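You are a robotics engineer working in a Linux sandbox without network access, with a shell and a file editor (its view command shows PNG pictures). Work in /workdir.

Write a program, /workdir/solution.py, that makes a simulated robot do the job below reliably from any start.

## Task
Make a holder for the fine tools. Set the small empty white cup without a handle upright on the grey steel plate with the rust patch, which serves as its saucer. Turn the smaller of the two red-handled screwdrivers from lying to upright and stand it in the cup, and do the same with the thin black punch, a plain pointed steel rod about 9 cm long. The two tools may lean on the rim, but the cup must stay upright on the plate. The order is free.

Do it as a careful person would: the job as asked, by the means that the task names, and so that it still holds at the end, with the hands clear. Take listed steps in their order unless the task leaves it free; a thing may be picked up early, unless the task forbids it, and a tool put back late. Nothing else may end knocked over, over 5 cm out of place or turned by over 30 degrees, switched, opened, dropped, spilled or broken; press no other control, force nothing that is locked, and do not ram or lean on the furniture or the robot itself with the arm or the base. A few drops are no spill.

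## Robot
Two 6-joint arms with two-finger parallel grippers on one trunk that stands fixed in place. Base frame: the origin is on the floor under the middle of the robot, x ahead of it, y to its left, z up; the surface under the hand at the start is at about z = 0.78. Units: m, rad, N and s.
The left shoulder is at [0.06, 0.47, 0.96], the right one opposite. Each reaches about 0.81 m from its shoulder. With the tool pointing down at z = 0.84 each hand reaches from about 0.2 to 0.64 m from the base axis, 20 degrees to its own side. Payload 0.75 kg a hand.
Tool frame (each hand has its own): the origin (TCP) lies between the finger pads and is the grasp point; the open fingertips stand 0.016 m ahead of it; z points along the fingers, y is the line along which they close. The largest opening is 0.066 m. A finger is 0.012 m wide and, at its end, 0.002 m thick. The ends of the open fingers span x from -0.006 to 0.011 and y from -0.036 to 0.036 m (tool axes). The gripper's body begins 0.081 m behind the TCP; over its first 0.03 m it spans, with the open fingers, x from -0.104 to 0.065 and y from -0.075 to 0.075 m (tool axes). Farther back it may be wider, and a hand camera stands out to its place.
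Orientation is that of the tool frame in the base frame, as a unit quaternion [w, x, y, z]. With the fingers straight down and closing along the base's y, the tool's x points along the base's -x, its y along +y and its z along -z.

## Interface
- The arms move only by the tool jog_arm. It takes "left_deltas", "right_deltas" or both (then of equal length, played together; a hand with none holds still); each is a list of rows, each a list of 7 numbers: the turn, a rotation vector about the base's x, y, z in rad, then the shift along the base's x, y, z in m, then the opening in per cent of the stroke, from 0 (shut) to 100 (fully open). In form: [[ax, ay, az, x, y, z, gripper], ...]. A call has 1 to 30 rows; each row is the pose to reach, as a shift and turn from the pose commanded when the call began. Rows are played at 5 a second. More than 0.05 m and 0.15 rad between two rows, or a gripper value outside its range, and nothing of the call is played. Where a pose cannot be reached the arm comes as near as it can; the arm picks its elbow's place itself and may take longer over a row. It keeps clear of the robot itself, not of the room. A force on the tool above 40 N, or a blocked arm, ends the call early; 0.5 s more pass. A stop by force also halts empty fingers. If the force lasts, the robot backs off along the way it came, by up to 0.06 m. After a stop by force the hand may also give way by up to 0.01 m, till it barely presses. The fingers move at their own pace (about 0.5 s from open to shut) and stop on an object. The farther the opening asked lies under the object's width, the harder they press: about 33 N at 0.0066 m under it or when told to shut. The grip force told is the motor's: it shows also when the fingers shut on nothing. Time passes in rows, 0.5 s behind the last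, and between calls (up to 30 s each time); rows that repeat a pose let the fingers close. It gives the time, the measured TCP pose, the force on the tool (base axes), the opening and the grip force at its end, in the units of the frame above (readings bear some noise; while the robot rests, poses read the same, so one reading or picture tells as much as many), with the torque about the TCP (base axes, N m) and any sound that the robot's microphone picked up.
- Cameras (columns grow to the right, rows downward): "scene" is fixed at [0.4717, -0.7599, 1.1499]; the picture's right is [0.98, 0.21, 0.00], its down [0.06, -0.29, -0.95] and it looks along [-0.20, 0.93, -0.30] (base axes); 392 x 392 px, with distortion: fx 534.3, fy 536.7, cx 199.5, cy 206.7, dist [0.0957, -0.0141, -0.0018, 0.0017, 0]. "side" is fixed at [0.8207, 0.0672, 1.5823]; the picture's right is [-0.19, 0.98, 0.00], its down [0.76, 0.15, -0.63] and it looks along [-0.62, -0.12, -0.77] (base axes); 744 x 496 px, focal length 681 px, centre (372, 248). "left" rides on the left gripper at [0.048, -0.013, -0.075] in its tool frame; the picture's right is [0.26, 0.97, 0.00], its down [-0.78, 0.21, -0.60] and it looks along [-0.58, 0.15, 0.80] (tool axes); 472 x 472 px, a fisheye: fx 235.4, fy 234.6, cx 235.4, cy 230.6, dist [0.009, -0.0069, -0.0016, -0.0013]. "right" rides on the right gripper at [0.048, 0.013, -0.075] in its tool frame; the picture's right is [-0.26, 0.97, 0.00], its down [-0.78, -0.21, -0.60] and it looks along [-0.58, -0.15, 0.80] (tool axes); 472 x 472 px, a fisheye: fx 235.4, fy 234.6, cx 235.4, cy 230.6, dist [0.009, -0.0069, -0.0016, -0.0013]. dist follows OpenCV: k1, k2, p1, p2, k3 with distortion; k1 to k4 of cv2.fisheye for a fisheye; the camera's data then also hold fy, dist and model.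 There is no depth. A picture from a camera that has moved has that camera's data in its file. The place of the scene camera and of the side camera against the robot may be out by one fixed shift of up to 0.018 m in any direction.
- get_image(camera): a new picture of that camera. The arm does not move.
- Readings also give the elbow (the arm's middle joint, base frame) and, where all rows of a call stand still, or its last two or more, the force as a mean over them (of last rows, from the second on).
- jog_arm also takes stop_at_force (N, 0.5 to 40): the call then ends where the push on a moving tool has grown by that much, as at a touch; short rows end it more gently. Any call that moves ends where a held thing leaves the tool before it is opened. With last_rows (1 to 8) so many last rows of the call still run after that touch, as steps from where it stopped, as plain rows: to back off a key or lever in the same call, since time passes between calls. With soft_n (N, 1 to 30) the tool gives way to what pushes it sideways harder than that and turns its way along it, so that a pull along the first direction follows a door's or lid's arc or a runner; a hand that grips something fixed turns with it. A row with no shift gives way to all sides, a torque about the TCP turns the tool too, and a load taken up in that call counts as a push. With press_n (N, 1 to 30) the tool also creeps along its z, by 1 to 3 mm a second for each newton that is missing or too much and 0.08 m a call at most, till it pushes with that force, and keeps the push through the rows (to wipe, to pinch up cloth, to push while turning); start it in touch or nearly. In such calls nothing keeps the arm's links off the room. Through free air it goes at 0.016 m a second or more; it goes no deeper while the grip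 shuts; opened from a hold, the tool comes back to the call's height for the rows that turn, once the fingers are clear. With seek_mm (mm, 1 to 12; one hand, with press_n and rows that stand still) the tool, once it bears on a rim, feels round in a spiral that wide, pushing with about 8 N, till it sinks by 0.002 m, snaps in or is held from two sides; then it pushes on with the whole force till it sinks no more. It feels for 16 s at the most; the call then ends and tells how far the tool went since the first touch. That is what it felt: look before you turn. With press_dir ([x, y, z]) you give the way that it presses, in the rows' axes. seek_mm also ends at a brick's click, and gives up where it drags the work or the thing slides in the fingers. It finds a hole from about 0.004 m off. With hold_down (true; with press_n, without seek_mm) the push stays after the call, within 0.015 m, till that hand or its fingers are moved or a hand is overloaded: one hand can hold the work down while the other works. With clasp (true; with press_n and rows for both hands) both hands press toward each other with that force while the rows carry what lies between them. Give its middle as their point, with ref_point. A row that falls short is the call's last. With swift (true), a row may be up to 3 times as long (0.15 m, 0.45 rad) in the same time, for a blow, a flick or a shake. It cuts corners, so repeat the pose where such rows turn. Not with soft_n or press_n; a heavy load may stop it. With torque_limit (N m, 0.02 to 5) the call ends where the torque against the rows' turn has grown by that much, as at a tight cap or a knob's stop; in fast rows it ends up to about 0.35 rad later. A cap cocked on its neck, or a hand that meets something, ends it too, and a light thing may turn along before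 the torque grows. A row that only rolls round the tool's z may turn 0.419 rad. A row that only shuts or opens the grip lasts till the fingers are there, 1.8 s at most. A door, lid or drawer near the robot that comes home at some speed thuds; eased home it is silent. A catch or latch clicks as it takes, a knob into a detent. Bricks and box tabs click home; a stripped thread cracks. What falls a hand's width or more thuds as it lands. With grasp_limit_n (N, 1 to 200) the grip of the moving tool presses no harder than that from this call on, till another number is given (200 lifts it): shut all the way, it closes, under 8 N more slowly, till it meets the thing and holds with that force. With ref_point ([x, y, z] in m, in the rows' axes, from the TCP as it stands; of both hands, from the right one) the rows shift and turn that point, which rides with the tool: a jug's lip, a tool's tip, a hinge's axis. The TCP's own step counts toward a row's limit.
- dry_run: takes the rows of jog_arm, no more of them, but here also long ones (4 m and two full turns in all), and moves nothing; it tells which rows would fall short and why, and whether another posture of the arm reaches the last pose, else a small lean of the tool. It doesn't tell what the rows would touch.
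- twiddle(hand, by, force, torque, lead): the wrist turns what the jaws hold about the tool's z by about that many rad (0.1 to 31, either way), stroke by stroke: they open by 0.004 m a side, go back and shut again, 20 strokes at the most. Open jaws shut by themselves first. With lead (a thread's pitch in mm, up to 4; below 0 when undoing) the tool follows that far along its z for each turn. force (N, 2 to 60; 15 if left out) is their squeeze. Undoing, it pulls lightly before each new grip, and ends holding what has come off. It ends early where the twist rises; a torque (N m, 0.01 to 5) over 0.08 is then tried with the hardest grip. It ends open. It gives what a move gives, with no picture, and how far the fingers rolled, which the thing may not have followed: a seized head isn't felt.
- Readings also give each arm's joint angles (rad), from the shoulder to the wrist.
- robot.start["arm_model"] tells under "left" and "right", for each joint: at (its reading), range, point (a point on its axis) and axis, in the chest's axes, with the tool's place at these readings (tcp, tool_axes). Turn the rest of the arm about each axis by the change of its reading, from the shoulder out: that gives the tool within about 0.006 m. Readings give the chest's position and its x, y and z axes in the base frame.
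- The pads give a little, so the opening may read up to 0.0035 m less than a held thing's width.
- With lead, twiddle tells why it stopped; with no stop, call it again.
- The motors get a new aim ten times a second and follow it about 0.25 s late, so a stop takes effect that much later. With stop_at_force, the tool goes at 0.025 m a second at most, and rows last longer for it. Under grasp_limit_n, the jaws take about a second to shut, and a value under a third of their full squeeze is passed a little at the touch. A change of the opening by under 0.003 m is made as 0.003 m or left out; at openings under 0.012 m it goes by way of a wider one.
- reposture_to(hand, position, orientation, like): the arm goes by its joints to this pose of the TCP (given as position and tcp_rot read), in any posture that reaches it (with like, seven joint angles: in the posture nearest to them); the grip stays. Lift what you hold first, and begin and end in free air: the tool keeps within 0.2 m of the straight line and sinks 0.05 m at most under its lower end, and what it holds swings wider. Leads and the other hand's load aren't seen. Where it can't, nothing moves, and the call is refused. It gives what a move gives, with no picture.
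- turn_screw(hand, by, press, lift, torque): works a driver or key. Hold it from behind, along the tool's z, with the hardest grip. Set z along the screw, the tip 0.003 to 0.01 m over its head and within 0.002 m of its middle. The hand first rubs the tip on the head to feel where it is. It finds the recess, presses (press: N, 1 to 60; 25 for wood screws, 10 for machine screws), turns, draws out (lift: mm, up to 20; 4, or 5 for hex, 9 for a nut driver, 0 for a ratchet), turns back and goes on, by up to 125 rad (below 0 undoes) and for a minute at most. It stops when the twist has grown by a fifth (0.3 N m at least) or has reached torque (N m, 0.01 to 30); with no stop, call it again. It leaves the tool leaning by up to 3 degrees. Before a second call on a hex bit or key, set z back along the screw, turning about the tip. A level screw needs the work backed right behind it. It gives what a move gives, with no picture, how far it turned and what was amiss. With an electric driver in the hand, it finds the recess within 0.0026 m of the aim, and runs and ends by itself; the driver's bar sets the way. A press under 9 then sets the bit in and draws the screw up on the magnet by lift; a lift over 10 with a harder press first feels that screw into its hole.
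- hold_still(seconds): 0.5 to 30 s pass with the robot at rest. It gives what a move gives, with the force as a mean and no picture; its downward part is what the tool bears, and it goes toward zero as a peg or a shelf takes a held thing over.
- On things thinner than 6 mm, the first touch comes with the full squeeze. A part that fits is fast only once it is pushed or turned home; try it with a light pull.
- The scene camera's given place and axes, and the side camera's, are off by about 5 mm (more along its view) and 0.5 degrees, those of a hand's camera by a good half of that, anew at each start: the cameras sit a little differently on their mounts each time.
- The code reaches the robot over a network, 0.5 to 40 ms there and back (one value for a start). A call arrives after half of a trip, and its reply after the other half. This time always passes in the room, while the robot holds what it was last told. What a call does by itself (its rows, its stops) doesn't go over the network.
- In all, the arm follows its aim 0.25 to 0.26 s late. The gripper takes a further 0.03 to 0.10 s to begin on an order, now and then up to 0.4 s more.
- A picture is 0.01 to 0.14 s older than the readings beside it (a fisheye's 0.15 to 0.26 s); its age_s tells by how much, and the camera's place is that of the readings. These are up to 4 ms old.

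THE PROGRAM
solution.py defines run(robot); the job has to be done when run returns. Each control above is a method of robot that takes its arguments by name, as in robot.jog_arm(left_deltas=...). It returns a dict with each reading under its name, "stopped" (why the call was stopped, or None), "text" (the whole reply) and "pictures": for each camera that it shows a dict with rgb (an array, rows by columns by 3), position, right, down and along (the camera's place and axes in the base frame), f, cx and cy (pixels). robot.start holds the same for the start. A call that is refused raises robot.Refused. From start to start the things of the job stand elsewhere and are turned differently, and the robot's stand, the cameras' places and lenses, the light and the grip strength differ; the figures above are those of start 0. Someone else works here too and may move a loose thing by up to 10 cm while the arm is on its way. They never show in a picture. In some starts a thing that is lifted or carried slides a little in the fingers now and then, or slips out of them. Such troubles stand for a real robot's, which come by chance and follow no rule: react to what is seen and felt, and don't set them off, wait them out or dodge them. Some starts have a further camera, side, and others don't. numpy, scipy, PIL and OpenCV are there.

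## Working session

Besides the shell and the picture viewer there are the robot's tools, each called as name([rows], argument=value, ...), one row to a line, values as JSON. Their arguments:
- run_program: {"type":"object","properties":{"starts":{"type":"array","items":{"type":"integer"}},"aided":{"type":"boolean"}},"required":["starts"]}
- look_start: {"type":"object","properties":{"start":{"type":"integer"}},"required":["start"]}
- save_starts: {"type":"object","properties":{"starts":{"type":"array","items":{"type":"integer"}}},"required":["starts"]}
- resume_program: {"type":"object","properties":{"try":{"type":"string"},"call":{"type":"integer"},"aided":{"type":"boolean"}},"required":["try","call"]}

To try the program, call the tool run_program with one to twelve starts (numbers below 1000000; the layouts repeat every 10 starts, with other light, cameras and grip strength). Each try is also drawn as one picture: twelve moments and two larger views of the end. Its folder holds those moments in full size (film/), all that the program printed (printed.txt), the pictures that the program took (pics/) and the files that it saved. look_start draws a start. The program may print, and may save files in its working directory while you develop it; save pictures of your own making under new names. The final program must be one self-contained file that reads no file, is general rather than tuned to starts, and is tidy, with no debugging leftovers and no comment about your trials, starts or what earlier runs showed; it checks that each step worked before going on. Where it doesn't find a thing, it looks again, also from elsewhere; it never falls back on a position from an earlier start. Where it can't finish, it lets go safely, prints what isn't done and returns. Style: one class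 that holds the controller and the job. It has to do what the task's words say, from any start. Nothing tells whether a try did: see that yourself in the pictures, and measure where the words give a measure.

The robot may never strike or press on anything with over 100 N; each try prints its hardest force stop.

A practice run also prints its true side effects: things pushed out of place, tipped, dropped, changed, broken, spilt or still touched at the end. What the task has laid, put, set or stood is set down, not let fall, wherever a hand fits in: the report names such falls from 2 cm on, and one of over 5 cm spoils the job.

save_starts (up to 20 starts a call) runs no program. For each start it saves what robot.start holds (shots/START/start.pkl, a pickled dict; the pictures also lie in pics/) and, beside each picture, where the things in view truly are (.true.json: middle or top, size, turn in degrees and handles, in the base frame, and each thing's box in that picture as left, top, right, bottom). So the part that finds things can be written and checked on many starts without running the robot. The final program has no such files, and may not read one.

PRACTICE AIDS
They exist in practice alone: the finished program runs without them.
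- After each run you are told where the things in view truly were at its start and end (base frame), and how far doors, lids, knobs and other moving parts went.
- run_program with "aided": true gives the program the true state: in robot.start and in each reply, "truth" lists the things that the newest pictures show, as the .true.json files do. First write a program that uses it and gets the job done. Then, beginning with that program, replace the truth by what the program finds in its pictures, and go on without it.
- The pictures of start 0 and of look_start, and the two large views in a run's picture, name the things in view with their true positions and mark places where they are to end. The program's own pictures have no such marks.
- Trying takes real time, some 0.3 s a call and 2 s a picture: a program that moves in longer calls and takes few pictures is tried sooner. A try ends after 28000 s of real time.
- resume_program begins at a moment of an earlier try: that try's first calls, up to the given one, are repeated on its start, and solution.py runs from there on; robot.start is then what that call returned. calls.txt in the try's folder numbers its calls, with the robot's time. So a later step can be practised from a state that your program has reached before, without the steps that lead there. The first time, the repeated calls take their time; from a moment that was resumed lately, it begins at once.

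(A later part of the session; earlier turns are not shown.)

```bash
cd /workdir; cat > tab.py <<'E'
import pickle,json,glob,sys
import numpy as np
for n in range(20):
    s=pickle.load(open(f'shots/{n}/start.pkl','rb'))
    th={}
    for f in glob.glob(f'shots/{n}/pics/*.true.json'):
        for t in json.load(open(f))['things']: th[t['name']]=t
    print('==',n,list(s['pictures']),s['left_position'],s['right_position'],s['chest position'],s['left_tcp_rot'],s['right_tcp_rot'])
    for c in ('scene','side'):
        if c in s['pictures']:
            p=s['pictures'][c]; print('   ',c,p['position'],p['along'],p['f'],p['rgb'].shape)
    p=s['pictures']['left']; print('    left',p['f'],p['rgb'].shape)
    for k in ['soap cup','steel plate','small screwdriver','centre punch','large screwdriver','wooden mallet','t-handle key','black lever','socket screw']:
        if k in th: t=th[k]; print('   ',k,t['centre'],t['size'],t['yaw'],t['tilt'],t['foot_top_z'])
    print('    others',[k for k in th if k not in ['soap cup','steel plate','small screwdriver','centre punch','large screwdriver','wooden mallet','t-handle key','black lever','socket screw']])
E
python3 tab.py
```

```text
== 0 ['scene', 'right', 'left', 'side'] [0.2782, 0.0836, 1.093] [0.3809, -0.3015, 1.0614] [-0.0002, 0.0002, 0.96] [-0.003, 0.0, 1.0, 0.005] [-0.004, -0.001, 1.0, -0.002]
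    scene [ 0.4717 -0.7599  1.1499] [-0.2026  0.9323 -0.2997] 534.3 (392, 392, 3)
    side [0.8207 0.0672 1.5823] [-0.6226 -0.1228 -0.7729] 681.4 (496, 744, 3)
    left 235.4 (472, 472, 3)
    soap cup [0.462, -0.246, 0.815] [0.054, 0.054, 0.07] 119.0 0 [0.78, 0.85]
    steel plate [0.465, -0.08, 0.784] [0.11, 0.08, 0.008] -90.0 0 [0.78, 0.788]
    small screwdriver [0.389, 0.256, 0.786] [0.088, 0.012, 0.012] -128.0 0 [0.78, 0.792]
    centre punch [0.355, -0.034, 0.783] [0.086, 0.007, 0.007] 145.0 0 [0.78, 0.787]
    large screwdriver [0.394, 0.193, 0.792] [0.15, 0.025, 0.023] -112.0 0 [0.78, 0.803]
    wooden mallet [0.49, 0.096, 0.811] [0.213, 0.147, 0.062] -90.0 0 [0.78, 0.842]
    t-handle key [0.445, 0.135, 0.784] [0.1, 0.06, 0.013] -35.0 3 [0.775, 0.793]
    black lever [0.455, 0.202, 0.787] [0.09, 0.013, 0.013] -162.0 0 [0.78, 0.793]
    socket screw [0.439, 0.214, 0.783] [0.008, 0.005, 0.005] 71.0 0 [0.78, 0.785]
    others ['tailstock handwheel', 'drill lever', 'emery stick', 'drill switch', 'drill quill', 'hand file', 'feed handwheel']
== 1 ['scene', 'right', 'left', 'side'] [0.3467, 0.0725, 1.035] [0.2815, -0.2162, 1.1384] [0.0001, -0.0001, 0.96] [-0.003, 0.001, 1.0, 0.005] [-0.003, 0.001, 1.0, -0.004]
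    scene [-0.2121 -0.5487  1.2765] [ 0.6298  0.6619 -0.4066] 421.4 (392, 392, 3)
    side [0.7387 0.4605 1.4335] [-0.5729 -0.526  -0.6286] 572.9 (496, 744, 3)
    left 235.4 (472, 472, 3)
    soap cup [0.42, -0.247, 0.815] [0.054, 0.054, 0.07] 174.0 0 [0.78, 0.85]
    steel plate [0.435, -0.133, 0.784] [0.11, 0.08, 0.008] 168.0 0 [0.78, 0.788]
    small screwdriver [0.389, 0.256, 0.786] [0.088, 0.012, 0.012] -128.0 0 [0.78, 0.792]
    centre punch [0.283, -0.109, 0.783] [0.086, 0.007, 0.007] 140.0 0 [0.78, 0.787]
    large screwdriver [0.394, 0.192, 0.792] [0.15, 0.025, 0.023] -112.0 0 [0.78, 0.803]
    wooden mallet [0.49, 0.096, 0.811] [0.213, 0.147, 0.062] -90.0 0 [0.78, 0.842]
    t-handle key [0.445, 0.134, 0.784] [0.1, 0.06, 0.013] -35.0 3 [0.775, 0.793]
    black lever [0.455, 0.202, 0.787] [0.09, 0.013, 0.013] -162.0 0 [0.78, 0.793]
    others ['tailstock handwheel', 'motor shaft', 'sheet offcut', 'spare motor', 'feed handwheel', 'spacer tube', 'tailstock quill', 'live centre']
== 2 ['scene', 'right', 'left', 'side'] [0.3219, 0.148, 1.0364] [0.3333, -0.1193, 1.0363] [-0.0001, 0.0001, 0.9598] [-0.004, 0.001, 1.0, 0.005] [-0.003, -0.002, 1.0, -0.003]
    scene [ 0.6056 -0.6466  1.2244] [-0.3948  0.8259 -0.4026] 456.6 (392, 392, 3)
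    side [0.69   0.6522 1.4065] [-0.4289 -0.7092 -0.5596] 613.5 (496, 744, 3)
    left 235.4 (472, 472, 3)
    soap cup [0.385, -0.104, 0.815] [0.054, 0.054, 0.07] 24.0 0 [0.78, 0.85]
    steel plate [0.512, -0.092, 0.784] [0.11, 0.08, 0.008] -81.0 0 [0.78, 0.788]
    small screwdriver [0.439, 0.256, 0.786] [0.088, 0.012, 0.012] -128.0 0 [0.78, 0.792]
    centre punch [0.332, 0.008, 0.783] [0.086, 0.007, 0.007] -108.0 0 [0.78, 0.787]
    large screwdriver [0.444, 0.193, 0.792] [0.15, 0.025, 0.023] -112.0 0 [0.78, 0.803]
    wooden mallet [0.54, 0.096, 0.811] [0.213, 0.147, 0.062] -90.0 0 [0.78, 0.842]
    t-handle key [0.495, 0.135, 0.784] [0.1, 0.06, 0.013] -35.0 3 [0.775, 0.793]
    black lever [0.505, 0.202, 0.787] [0.09, 0.013, 0.013] -162.0 0 [0.78, 0.793]
    others ['tailstock handwheel', 'feed handwheel', 'tailstock quill', 'live centre', 'swarf tangle', 'motor shaft', 'cross slide', 'spare motor']
== 3 ['scene', 'right', 'left', 'side'] [0.3479, 0.0675, 1.0353] [0.2906, -0.2025, 1.1185] [-0.0001, -0.0001, 0.96] [-0.004, 0.001, 1.0, 0.005] [-0.004, 0.0, 1.0, -0.003]
    scene [ 0.6636 -0.638   1.1735] [-0.552   0.7682 -0.3243] 452.2 (392, 392, 3)
    side [0.7243 0.3854 1.4922] [-0.5772 -0.4446 -0.685 ] 540.9 (496, 744, 3)
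    left 235.4 (472, 472, 3)
    soap cup [0.35, -0.239, 0.815] [0.054, 0.054, 0.07] 129.0 0 [0.78, 0.85]
    steel plate [0.458, -0.101, 0.784] [0.11, 0.08, 0.008] 94.0 0 [0.78, 0.788]
    small screwdriver [0.389, 0.256, 0.786] [0.088, 0.012, 0.012] -128.0 0 [0.78, 0.792]
    centre punch [0.271, 0.111, 0.783] [0.086, 0.007, 0.007] 84.0 0 [0.78, 0.787]
    large screwdriver [0.394, 0.192, 0.792] [0.15, 0.025, 0.023] -112.0 0 [0.78, 0.803]
    wooden mallet [0.49, 0.096, 0.811] [0.213, 0.147, 0.062] -90.0 0 [0.78, 0.842]
    t-handle key [0.445, 0.134, 0.784] [0.1, 0.06, 0.013] -35.0 3 [0.775, 0.793]
    black lever [0.455, 0.202, 0.787] [0.09, 0.013, 0.013] -162.0 0 [0.78, 0.793]
    others ['tailstock handwheel', 'sheet offcut', 'motor shaft', 'spacer tube', 'spare motor', 'feed handwheel', 'tailstock quill', 'ball-peen hammer']
== 4 ['scene', 'right', 'left', 'side'] [0.3517, 0.0417, 1.0337] [0.3863, -0.3935, 1.0975] [0.0001, -0.0, 0.96] [-0.004, 0.001, 1.0, 0.007] [-0.003, 0.003, 1.0, -0.003]
    scene [ 0.3108 -0.8609  1.0951] [ 0.058   0.9858 -0.1574] 496.5 (392, 392, 3)
    side [ 0.9259 -0.4476  1.3595] [-0.7024  0.4091 -0.5824] 650.7 (496, 744, 3)
    left 235.4 (472, 472, 3)
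    soap cup [0.468, -0.328, 0.815] [0.054, 0.054, 0.07] -177.0 0 [0.78, 0.85]
    steel plate [0.505, -0.169, 0.784] [0.11, 0.08, 0.008] -101.0 0 [0.78, 0.788]
    small screwdriver [0.439, 0.206, 0.786] [0.088, 0.012, 0.012] -128.0 0 [0.78, 0.792]
    centre punch [0.346, -0.046, 0.783] [0.086, 0.007, 0.007] -18.0 0 [0.78, 0.787]
    large screwdriver [0.444, 0.142, 0.792] [0.15, 0.025, 0.023] -112.0 0 [0.78, 0.803]
    wooden mallet [0.54, 0.046, 0.811] [0.213, 0.147, 0.062] -90.0 0 [0.78, 0.842]
    t-handle key [0.495, 0.084, 0.784] [0.1, 0.06, 0.013] -35.0 3 [0.775, 0.793]
    black lever [0.505, 0.152, 0.787] [0.09, 0.013, 0.013] -162.0 0 [0.78, 0.793]
    others ['tailstock handwheel', 'feed handwheel', 'motor shaft', 'sheet offcut', 'spare motor', 'drill lever', 'swarf tangle', 'spacer tube']
== 5 ['scene', 'right', 'left', 'side'] [0.3261, 0.1375, 1.0357] [0.2782, -0.0825, 1.0714] [-0.0001, 0.0001, 0.9599] [-0.004, 0.001, 1.0, 0.005] [-0.002, 0.0, 1.0, -0.006]
    scene [0.8268 0.6308 1.1113] [-0.6681 -0.709  -0.2259] 450.9 (392, 392, 3)
    side [ 0.8363 -0.2442  1.4326] [-0.6457  0.3459 -0.6808] 649.9 (496, 744, 3)
    left 235.4 (472, 472, 3)
    soap cup [0.445, -0.146, 0.815] [0.054, 0.054, 0.07] 27.0 0 [0.78, 0.85]
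    steel plate [0.465, -0.03, 0.784] [0.11, 0.08, 0.008] -90.0 0 [0.78, 0.788]
    small screwdriver [0.389, 0.306, 0.786] [0.088, 0.012, 0.012] -128.0 0 [0.78, 0.792]
    centre punch [0.316, 0.115, 0.783] [0.086, 0.007, 0.007] 108.0 0 [0.78, 0.787]
    large screwdriver [0.394, 0.243, 0.792] [0.15, 0.025, 0.023] -112.0 0 [0.78, 0.803]
    wooden mallet [0.49, 0.146, 0.811] [0.213, 0.147, 0.062] -90.0 0 [0.78, 0.842]
    t-handle key [0.445, 0.185, 0.784] [0.1, 0.06, 0.013] -35.0 3 [0.775, 0.793]
    black lever [0.455, 0.252, 0.787] [0.09, 0.013, 0.013] -162.0 0 [0.78, 0.793]
    others ['tailstock handwheel', 'motor shaft', 'feed handwheel', 'tailstock quill', 'sheet offcut', 'spare motor', 'live centre', 'spacer tube']
== 6 ['scene', 'right', 'left', 'side'] [0.3525, 0.0322, 1.0338] [0.3742, -0.3256, 1.0712] [0.0001, 0.0, 0.96] [-0.005, 0.001, 1.0, 0.006] [-0.004, -0.001, 1.0, -0.003]
    scene [-0.411  -0.4316  1.2806] [ 0.812   0.454  -0.3667] 387.3 (392, 392, 3)
    side [0.843  0.2749 1.3933] [-0.724  -0.3759 -0.5783] 577.3 (496, 744, 3)
    left 235.4 (472, 472, 3)
    soap cup [0.338, -0.336, 0.815] [0.054, 0.054, 0.07] 101.0 0 [0.78, 0.85]
    steel plate [0.355, -0.186, 0.784] [0.11, 0.08, 0.008] -130.0 0 [0.78, 0.788]
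    small screwdriver [0.389, 0.206, 0.786] [0.088, 0.012, 0.012] -128.0 0 [0.78, 0.792]
    centre punch [0.293, 0.114, 0.783] [0.086, 0.007, 0.007] 115.0 0 [0.78, 0.787]
    large screwdriver [0.394, 0.143, 0.792] [0.15, 0.025, 0.023] -112.0 0 [0.78, 0.803]
    wooden mallet [0.49, 0.046, 0.811] [0.213, 0.147, 0.062] -90.0 0 [0.78, 0.842]
    t-handle key [0.445, 0.085, 0.784] [0.1, 0.06, 0.013] -35.0 3 [0.775, 0.793]
    black lever [0.455, 0.152, 0.787] [0.09, 0.013, 0.013] -162.0 0 [0.78, 0.793]
    others ['tailstock handwheel', 'motor shaft', 'sheet offcut', 'spare motor', 'feed handwheel', 'tailstock quill', 'spacer tube', 'drill lever']
== 7 ['scene', 'right', 'left', 'side'] [0.3404, 0.0971, 1.0357] [0.3156, -0.1603, 1.1026] [-0.0001, 0.0001, 0.9601] [-0.003, 0.001, 1.0, 0.004] [-0.003, 0.0, 1.0, -0.004]
    scene [0.6589 0.7151 1.1074] [-0.4868 -0.8374 -0.2484] 485.0 (392, 392, 3)
    side [0.7023 0.2785 1.5913] [-0.5571 -0.296  -0.7759] 560.5 (496, 744, 3)
    left 235.4 (472, 472, 3)
    soap cup [0.314, -0.157, 0.815] [0.054, 0.054, 0.07] 50.0 0 [0.78, 0.85]
    steel plate [0.448, -0.084, 0.784] [0.11, 0.08, 0.008] 96.0 0 [0.78, 0.788]
    small screwdriver [0.389, 0.256, 0.786] [0.088, 0.012, 0.012] -128.0 0 [0.78, 0.792]
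    centre punch [0.311, 0.068, 0.783] [0.086, 0.007, 0.007] -179.0 0 [0.78, 0.787]
    large screwdriver [0.394, 0.192, 0.792] [0.15, 0.025, 0.023] -112.0 0 [0.78, 0.803]
    wooden mallet [0.49, 0.096, 0.811] [0.213, 0.147, 0.062] -90.0 0 [0.78, 0.842]
    t-handle key [0.445, 0.134, 0.784] [0.1, 0.06, 0.013] -35.0 3 [0.775, 0.793]
    black lever [0.455, 0.202, 0.787] [0.09, 0.013, 0.013] -162.0 0 [0.78, 0.793]
    socket screw [0.439, 0.214, 0.783] [0.008, 0.005, 0.005] 71.0 0 [0.78, 0.785]
    others ['tailstock handwheel', 'motor shaft', 'feed handwheel', 'tailstock quill', 'sheet offcut', 'spare motor', 'live centre']
== 8 ['scene', 'right', 'left', 'side'] [0.3527, 0.034, 1.0342] [0.3396, -0.2442, 1.0834] [-0.0001, 0.0, 0.9601] [-0.004, 0.001, 1.0, 0.006] [-0.004, -0.001, 1.0, -0.003]
    scene [ 0.3207 -0.7854  1.1915] [-0.1017  0.9379 -0.3317] 497.3 (392, 392, 3)
    side [ 0.8305 -0.0749  1.5136] [-0.7056  0.0243 -0.7082] 653.8 (496, 744, 3)
    left 235.4 (472, 472, 3)
    soap cup [0.34, -0.296, 0.815] [0.054, 0.054, 0.07] 162.0 0 [0.78, 0.85]
    steel plate [0.397, -0.176, 0.784] [0.11, 0.08, 0.008] 82.0 0 [0.78, 0.788]
    small screwdriver [0.389, 0.206, 0.786] [0.088, 0.012, 0.012] -128.0 0 [0.78, 0.792]
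    centre punch [0.317, -0.003, 0.783] [0.086, 0.007, 0.007] -17.0 0 [0.78, 0.787]
    large screwdriver [0.394, 0.143, 0.792] [0.15, 0.025, 0.023] -112.0 0 [0.78, 0.803]
    wooden mallet [0.49, 0.046, 0.811] [0.213, 0.147, 0.062] -90.0 0 [0.78, 0.842]
    t-handle key [0.445, 0.085, 0.784] [0.1, 0.06, 0.013] -35.0 3 [0.775, 0.793]
    black lever [0.455, 0.152, 0.787] [0.09, 0.013, 0.013] -162.0 0 [0.78, 0.793]
    others ['tailstock handwheel', 'motor shaft', 'sheet offcut', 'spare motor', 'spacer tube', 'feed handwheel', 'ball-peen hammer', 'live centre']
== 9 ['scene', 'right', 'left', 'side'] [0.3485, 0.0621, 1.035] [0.3074, -0.1757, 1.0817] [0.0001, -0.0002, 0.9601] [-0.004, 0.001, 1.0, 0.005] [-0.003, -0.001, 1.0, -0.005]
    scene [0.8392 0.5701 1.1144] [-0.695  -0.6818 -0.2281] 392.2 (392, 392, 3)
    side [-0.2096 -0.4464  1.4246] [ 0.6344  0.5528 -0.5404] 681.4 (496, 744, 3)
    left 235.4 (472, 472, 3)
    soap cup [0.446, -0.241, 0.815] [0.054, 0.054, 0.07] -148.0 0 [0.78, 0.85]
    steel plate [0.457, -0.097, 0.784] [0.11, 0.08, 0.008] 0.0 0 [0.78, 0.788]
    small screwdriver [0.389, 0.256, 0.786] [0.088, 0.012, 0.012] -128.0 0 [0.78, 0.792]
    centre punch [0.3, -0.027, 0.783] [0.086, 0.007, 0.007] -93.0 0 [0.78, 0.787]
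    large screwdriver [0.394, 0.192, 0.792] [0.15, 0.025, 0.023] -112.0 0 [0.78, 0.803]
    wooden mallet [0.49, 0.096, 0.811] [0.213, 0.147, 0.062] -90.0 0 [0.78, 0.842]
    t-handle key [0.445, 0.134, 0.784] [0.1, 0.06, 0.013] -35.0 3 [0.775, 0.793]
    black lever [0.455, 0.202, 0.787] [0.09, 0.013, 0.013] -162.0 0 [0.78, 0.793]
    others ['tailstock handwheel', 'sheet offcut', 'motor shaft', 'spacer tube', 'spare motor', 'feed handwheel', 'tailstock quill', 'ball-peen hammer']
== 10 ['scene', 'right', 'left', 'side'] [0.3403, 0.0996, 1.0354] [0.3015, -0.1865, 1.0789] [-0.0, -0.0001, 0.96] [-0.004, 0.001, 1.0, 0.005] [-0.004, 0.0, 1.0, -0.004]
    scene [-0.2818 -0.5043  1.1666] [ 0.7518  0.6207 -0.2225] 385.6 (392, 392, 3)
    side [0.8703 0.0583 1.5463] [-0.6566 -0.1052 -0.7469] 681.4 (496, 744, 3)
    left 235.4 (472, 472, 3)
    soap cup [0.462, -0.246, 0.815] [0.054, 0.054, 0.07] 119.0 0 [0.78, 0.85]
    steel plate [0.465, -0.08, 0.784] [0.11, 0.08, 0.008] -90.0 0 [0.78, 0.788]
    small screwdriver [0.389, 0.256, 0.786] [0.088, 0.012, 0.012] -128.0 0 [0.78, 0.792]
    centre punch [0.355, -0.034, 0.783] [0.086, 0.007, 0.007] 145.0 0 [0.78, 0.787]
    large screwdriver [0.394, 0.192, 0.792] [0.15, 0.025, 0.023] -112.0 0 [0.78, 0.803]
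    wooden mallet [0.49, 0.096, 0.811] [0.213, 0.147, 0.062] -90.0 0 [0.78, 0.842]
    t-handle key [0.445, 0.134, 0.784] [0.1, 0.06, 0.013] -35.0 3 [0.775, 0.793]
    black lever [0.455, 0.202, 0.787] [0.09, 0.013, 0.013] -162.0 0 [0.78, 0.793]
    others ['tailstock handwheel', 'motor shaft', 'feed handwheel', 'spare motor', 'sheet offcut', 'live centre', 'spacer tube', 'swarf tangle']
== 11 ['scene', 'right', 'left', 'side'] [0.2893, 0.0185, 1.0347] [0.4061, -0.33, 1.058] [0.0001, -0.0001, 0.96] [-0.003, 0.001, 1.0, 0.007] [-0.004, -0.001, 1.0, -0.003]
    scene [-0.3553 -0.4245  1.2886] [ 0.7883  0.4822 -0.3822] 364.9 (392, 392, 3)
    side [ 0.8229 -0.3071  1.4877] [-0.6092  0.3613 -0.706 ] 594.5 (496, 744, 3)
    left 235.4 (472, 472, 3)
    soap cup [0.42, -0.247, 0.815] [0.054, 0.054, 0.07] 174.0 0 [0.78, 0.85]
    steel plate [0.435, -0.133, 0.784] [0.11, 0.08, 0.008] 169.0 0 [0.78, 0.788]
    small screwdriver [0.389, 0.256, 0.786] [0.088, 0.012, 0.012] -128.0 0 [0.78, 0.792]
    centre punch [0.283, -0.109, 0.783] [0.086, 0.007, 0.007] 140.0 0 [0.78, 0.787]
    large screwdriver [0.394, 0.193, 0.792] [0.15, 0.025, 0.023] -112.0 0 [0.78, 0.803]
    wooden mallet [0.49, 0.096, 0.811] [0.213, 0.147, 0.062] -90.0 0 [0.78, 0.842]
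    t-handle key [0.445, 0.135, 0.784] [0.1, 0.06, 0.013] -35.0 3 [0.775, 0.793]
    black lever [0.455, 0.202, 0.787] [0.09, 0.013, 0.013] -162.0 0 [0.78, 0.793]
    others ['drill lever', 'drill switch', 'emery stick', 'drill quill', 'tailstock handwheel', 'hand file', 'table clamp screw', 'drill chuck']
== 12 ['scene', 'right', 'left', 'side'] [0.3142, 0.164, 1.0734] [0.3338, -0.1185, 1.0359] [-0.0, 0.0, 0.9601] [-0.003, 0.0, 1.0, 0.004] [-0.003, -0.001, 1.0, -0.005]
    scene [ 0.5681 -0.6634  1.2149] [-0.3407  0.8582 -0.384 ] 462.1 (392, 392, 3)
    side [0.8117 0.5807 1.3739] [-0.5656 -0.6322 -0.5295] 615.6 (496, 744, 3)
    left 235.4 (472, 472, 3)
    soap cup [0.385, -0.104, 0.815] [0.054, 0.054, 0.07] 24.0 0 [0.78, 0.85]
    steel plate [0.512, -0.092, 0.784] [0.11, 0.08, 0.008] -81.0 0 [0.78, 0.788]
    small screwdriver [0.439, 0.256, 0.786] [0.088, 0.012, 0.012] -128.0 0 [0.78, 0.792]
    centre punch [0.332, 0.008, 0.783] [0.086, 0.007, 0.007] -108.0 0 [0.78, 0.787]
    large screwdriver [0.444, 0.193, 0.792] [0.15, 0.025, 0.023] -112.0 0 [0.78, 0.803]
    wooden mallet [0.54, 0.096, 0.811] [0.213, 0.147, 0.062] -90.0 0 [0.78, 0.842]
    t-handle key [0.495, 0.135, 0.784] [0.1, 0.06, 0.013] -35.0 3 [0.775, 0.793]
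    black lever [0.505, 0.202, 0.787] [0.09, 0.013, 0.013] -162.0 0 [0.78, 0.793]
    others ['tailstock handwheel', 'tailstock quill', 'feed handwheel', 'live centre', 'swarf tangle', 'swarf ball', 'cross slide', 'motor shaft']
== 13 ['scene', 'right', 'left', 'side'] [0.2765, 0.0887, 1.0914] [0.3216, -0.1484, 1.0371] [-0.0001, 0.0001, 0.96] [-0.002, 0.0, 1.0, 0.004] [-0.003, -0.001, 1.0, -0.003]
    scene [ 0.8675 -0.3785  1.2975] [-0.7276  0.4462 -0.521 ] 423.9 (392, 392, 3)
    side [0.7525 0.2256 1.5551] [-0.6041 -0.2768 -0.7473] 564.5 (496, 744, 3)
    left 235.4 (472, 472, 3)
    soap cup [0.35, -0.239, 0.815] [0.054, 0.054, 0.07] 129.0 0 [0.78, 0.85]
    steel plate [0.458, -0.101, 0.784] [0.11, 0.08, 0.008] 94.0 0 [0.78, 0.788]
    small screwdriver [0.389, 0.256, 0.786] [0.088, 0.012, 0.012] -128.0 0 [0.78, 0.792]
    centre punch [0.271, 0.111, 0.783] [0.086, 0.007, 0.007] 84.0 0 [0.78, 0.787]
    large screwdriver [0.394, 0.193, 0.792] [0.15, 0.025, 0.023] -112.0 0 [0.78, 0.803]
    wooden mallet [0.49, 0.096, 0.811] [0.213, 0.147, 0.062] -90.0 0 [0.78, 0.842]
    t-handle key [0.445, 0.135, 0.784] [0.1, 0.06, 0.013] -35.0 3 [0.775, 0.793]
    black lever [0.455, 0.202, 0.787] [0.09, 0.013, 0.013] -162.0 0 [0.78, 0.793]
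    others ['tailstock handwheel', 'brass bar', 'aluminium bar', 'bar tray', 'feed handwheel', 'tailstock quill', 'emery stick', 'live centre']
== 14 ['scene', 'right', 'left', 'side'] [0.2901, 0.013, 1.0574] [0.3255, -0.2638, 1.1149] [0.0, -0.0001, 0.96] [-0.003, 0.0, 1.0, 0.007] [-0.003, 0.0, 1.0, -0.004]
    scene [0.9065 0.4702 1.1816] [-0.733  -0.6045 -0.312 ] 377.5 (392, 392, 3)
    side [ 0.3749 -0.7254  1.4116] [-0.0472  0.7866 -0.6157] 585.7 (496, 744, 3)
    left 235.4 (472, 472, 3)
    soap cup [0.468, -0.328, 0.815] [0.054, 0.054, 0.07] -177.0 0 [0.78, 0.85]
    steel plate [0.505, -0.169, 0.784] [0.11, 0.08, 0.008] -101.0 0 [0.78, 0.788]
    small screwdriver [0.439, 0.206, 0.786] [0.088, 0.012, 0.012] -128.0 0 [0.78, 0.792]
    centre punch [0.346, -0.046, 0.783] [0.086, 0.007, 0.007] -18.0 0 [0.78, 0.787]
    large screwdriver [0.444, 0.143, 0.792] [0.15, 0.025, 0.023] -112.0 0 [0.78, 0.803]
    wooden mallet [0.54, 0.046, 0.811] [0.213, 0.147, 0.062] -90.0 0 [0.78, 0.842]
    t-handle key [0.495, 0.085, 0.784] [0.1, 0.06, 0.013] -35.0 3 [0.775, 0.793]
    black lever [0.505, 0.152, 0.787] [0.09, 0.013, 0.013] -162.0 0 [0.78, 0.793]
    others ['tailstock handwheel', 'feed handwheel', 'tailstock quill', 'motor shaft', 'live centre', 'sheet offcut', 'swarf tangle', 'swarf ball']
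== 15 ['scene', 'right', 'left', 'side'] [0.3682, 0.1986, 1.0364] [0.2621, -0.1246, 1.0835] [-0.0, -0.0, 0.9601] [-0.005, 0.001, 1.0, 0.003] [-0.001, 0.0, 1.0, -0.005]
    scene [0.9004 0.4502 1.2944] [-0.7421 -0.4918 -0.4554] 444.8 (392, 392, 3)
    side [ 0.7616 -0.3572  1.422 ] [-0.585   0.4688 -0.6618] 605.1 (496, 744, 3)
    left 235.4 (472, 472, 3)
    soap cup [0.445, -0.146, 0.815] [0.054, 0.054, 0.07] 27.0 0 [0.78, 0.85]
    steel plate [0.465, -0.03, 0.784] [0.11, 0.08, 0.008] -90.0 0 [0.78, 0.788]
    small screwdriver [0.389, 0.306, 0.786] [0.088, 0.012, 0.012] -128.0 0 [0.78, 0.792]
    centre punch [0.316, 0.115, 0.783] [0.086, 0.007, 0.007] 108.0 0 [0.78, 0.787]
    large screwdriver [0.394, 0.242, 0.792] [0.15, 0.025, 0.023] -112.0 0 [0.78, 0.803]
    wooden mallet [0.49, 0.146, 0.811] [0.213, 0.147, 0.062] -90.0 0 [0.78, 0.842]
    t-handle key [0.445, 0.184, 0.784] [0.1, 0.06, 0.013] -35.0 3 [0.775, 0.793]
    black lever [0.455, 0.252, 0.787] [0.09, 0.013, 0.013] -162.0 0 [0.78, 0.793]
    others ['tailstock handwheel', 'motor shaft', 'feed handwheel', 'spare motor', 'live centre', 'swarf tangle', 'sheet offcut', 'motor lead']
== 16 ['scene', 'right', 'left', 'side'] [0.2895, 0.0123, 1.034] [0.2805, -0.2173, 1.1246] [-0.0, -0.0001, 0.9599] [-0.004, 0.0, 1.0, 0.007] [-0.002, 0.0, 1.0, -0.003]
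    scene [ 0.2562 -0.8074  1.2711] [-0.0312  0.8919 -0.4512] 520.0 (392, 392, 3)
    side [0.7755 0.1834 1.5287] [-0.6359 -0.2801 -0.7192] 565.5 (496, 744, 3)
    left 235.4 (472, 472, 3)
    soap cup [0.338, -0.336, 0.815] [0.054, 0.054, 0.07] 101.0 0 [0.78, 0.85]
    steel plate [0.355, -0.186, 0.784] [0.11, 0.08, 0.008] -130.0 0 [0.78, 0.788]
    small screwdriver [0.389, 0.206, 0.786] [0.088, 0.012, 0.012] -128.0 0 [0.78, 0.792]
    centre punch [0.293, 0.114, 0.783] [0.086, 0.007, 0.007] 115.0 0 [0.78, 0.787]
    large screwdriver [0.394, 0.143, 0.792] [0.15, 0.025, 0.023] -112.0 0 [0.78, 0.803]
    wooden mallet [0.49, 0.046, 0.811] [0.213, 0.147, 0.062] -90.0 0 [0.78, 0.842]
    t-handle key [0.445, 0.085, 0.784] [0.1, 0.06, 0.013] -35.0 3 [0.775, 0.793]
    black lever [0.455, 0.152, 0.787] [0.09, 0.013, 0.013] -162.0 0 [0.78, 0.793]
    others ['tailstock handwheel', 'feed handwheel', 'motor shaft', 'sheet offcut', 'tailstock quill', 'spare motor', 'spacer tube', 'live centre']
== 17 ['scene', 'right', 'left', 'side'] [0.32, 0.152, 1.0364] [0.3213, -0.1479, 1.0369] [-0.0001, 0.0001, 0.9601] [-0.004, 0.0, 1.0, 0.004] [-0.003, -0.001, 1.0, -0.004]
    scene [ 0.6133 -0.6411  1.102 ] [-0.5075  0.8343 -0.2153] 436.2 (392, 392, 3)
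    side [0.7118 0.2883 1.5809] [-0.5664 -0.3077 -0.7645] 560.6 (496, 744, 3)
    left 235.4 (472, 472, 3)
    soap cup [0.314, -0.157, 0.815] [0.054, 0.054, 0.07] 50.0 0 [0.78, 0.85]
    steel plate [0.448, -0.084, 0.784] [0.11, 0.08, 0.008] 96.0 0 [0.78, 0.788]
    small screwdriver [0.389, 0.256, 0.786] [0.088, 0.012, 0.012] -128.0 0 [0.78, 0.792]
    centre punch [0.311, 0.068, 0.783] [0.086, 0.007, 0.007] -179.0 0 [0.78, 0.787]
    large screwdriver [0.394, 0.193, 0.792] [0.15, 0.025, 0.023] -112.0 0 [0.78, 0.803]
    wooden mallet [0.49, 0.096, 0.811] [0.213, 0.147, 0.062] -90.0 0 [0.78, 0.842]
    t-handle key [0.445, 0.135, 0.784] [0.1, 0.06, 0.013] -35.0 3 [0.775, 0.793]
    black lever [0.455, 0.202, 0.787] [0.09, 0.013, 0.013] -162.0 0 [0.78, 0.793]
    others ['tailstock handwheel', 'tailstock quill', 'feed handwheel', 'live centre', 'motor shaft', 'swarf tangle', 'spare motor', 'cross slide']
== 18 ['scene', 'right', 'left', 'side'] [0.2898, 0.007, 1.0347] [0.4053, -0.3508, 1.0777] [-0.0001, 0.0, 0.9601] [-0.003, 0.001, 1.0, 0.006] [-0.005, -0.001, 1.0, -0.001]
    scene [ 0.219  -0.782   1.2678] [ 0.0775  0.897  -0.4352] 524.2 (392, 392, 3)
    side [-0.2472 -0.3583  1.5013] [ 0.6461  0.3644 -0.6706] 681.4 (496, 744, 3)
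    left 235.4 (472, 472, 3)
    soap cup [0.34, -0.296, 0.815] [0.054, 0.054, 0.07] 162.0 0 [0.78, 0.85]
    steel plate [0.397, -0.176, 0.784] [0.11, 0.08, 0.008] 82.0 0 [0.78, 0.788]
    small screwdriver [0.389, 0.206, 0.786] [0.088, 0.012, 0.012] -128.0 0 [0.78, 0.792]
    centre punch [0.317, -0.003, 0.783] [0.086, 0.007, 0.007] -17.0 0 [0.78, 0.787]
    large screwdriver [0.394, 0.143, 0.792] [0.15, 0.025, 0.023] -112.0 0 [0.78, 0.803]
    wooden mallet [0.49, 0.046, 0.811] [0.213, 0.147, 0.062] -90.0 0 [0.78, 0.842]
    t-handle key [0.445, 0.085, 0.784] [0.1, 0.06, 0.013] -35.0 3 [0.775, 0.793]
    black lever [0.455, 0.152, 0.787] [0.09, 0.013, 0.013] -162.0 0 [0.78, 0.793]
    others ['drill lever', 'drill switch', 'tailstock handwheel', 'emery stick', 'drill quill', 'feed handwheel', 'hand file', 'sheet offcut']
== 19 ['scene', 'right', 'left', 'side'] [0.3509, 0.0491, 1.0346] [0.352, -0.2263, 1.069] [0.0001, -0.0001, 0.9599] [-0.004, 0.001, 1.0, 0.005] [-0.003, -0.001, 1.0, -0.004]
    scene [ 0.7399 -0.5963  1.2455] [-0.5655  0.6978 -0.4397] 498.4 (392, 392, 3)
    side [-0.1841 -0.3282  1.5422] [ 0.6081  0.4348 -0.6642] 681.4 (496, 744, 3)
    left 235.4 (472, 472, 3)
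    soap cup [0.446, -0.241, 0.815] [0.054, 0.054, 0.07] -148.0 0 [0.78, 0.85]
    steel plate [0.457, -0.097, 0.784] [0.11, 0.08, 0.008] 0.0 0 [0.78, 0.788]
    small screwdriver [0.389, 0.256, 0.786] [0.088, 0.012, 0.012] -128.0 0 [0.78, 0.792]
    centre punch [0.3, -0.027, 0.783] [0.086, 0.007, 0.007] -93.0 0 [0.78, 0.787]
    large screwdriver [0.394, 0.193, 0.792] [0.15, 0.025, 0.023] -112.0 0 [0.78, 0.803]
    wooden mallet [0.49, 0.096, 0.811] [0.213, 0.147, 0.062] -90.0 0 [0.78, 0.842]
    t-handle key [0.445, 0.135, 0.784] [0.1, 0.06, 0.013] -35.0 3 [0.775, 0.793]
    black lever [0.455, 0.202, 0.787] [0.09, 0.013, 0.013] -162.0 0 [0.78, 0.793]
    others ['tailstock handwheel', 'sheet offcut', 'motor shaft', 'spacer tube', 'spare motor', 'feed handwheel', 'emery stick', 'ball-peen hammer']
```

```bash
cd /workdir; mkdir -p my; cat > mont.py <<'E'
import cv2,numpy as np,sys
def mont(ims,cols,path,sc=1):
    h=max(i.shape[0] for i in ims);w=max(i.shape[1] for i in ims)
    rows=(len(ims)+cols-1)//cols
    M=np.zeros((rows*h,cols*w,3),np.uint8)
    for k,i in enumerate(ims):
        M[k//cols*h:k//cols*h+i.shape[0],k%cols*w:k%cols*w+i.shape[1]]=i
    if sc!=1: M=cv2.resize(M,None,fx=sc,fy=sc,interpolation=cv2.INTER_AREA if sc<1 else cv2.INTER_CUBIC)
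    cv2.imwrite(path,M)
if __name__=='__main__':
    mont([cv2.imread(f'shots/{n}/pics/000_side.png') for n in (1,2,3,4,5,7)],2,'my/side.png')
    mont([cv2.imread(f'shots/{n}/pics/000_scene.png') for n in range(12)],4,'my/scene.png')
    mont([cv2.imread(f'shots/{n}/pics/000_left.png') for n in range(9)],3,'my/left.png')
    mont([cv2.imread(f'shots/{n}/pics/000_right.png') for n in range(9)],3,'my/right.png')
E
python3 mont.py
```

```text
(no output)
```

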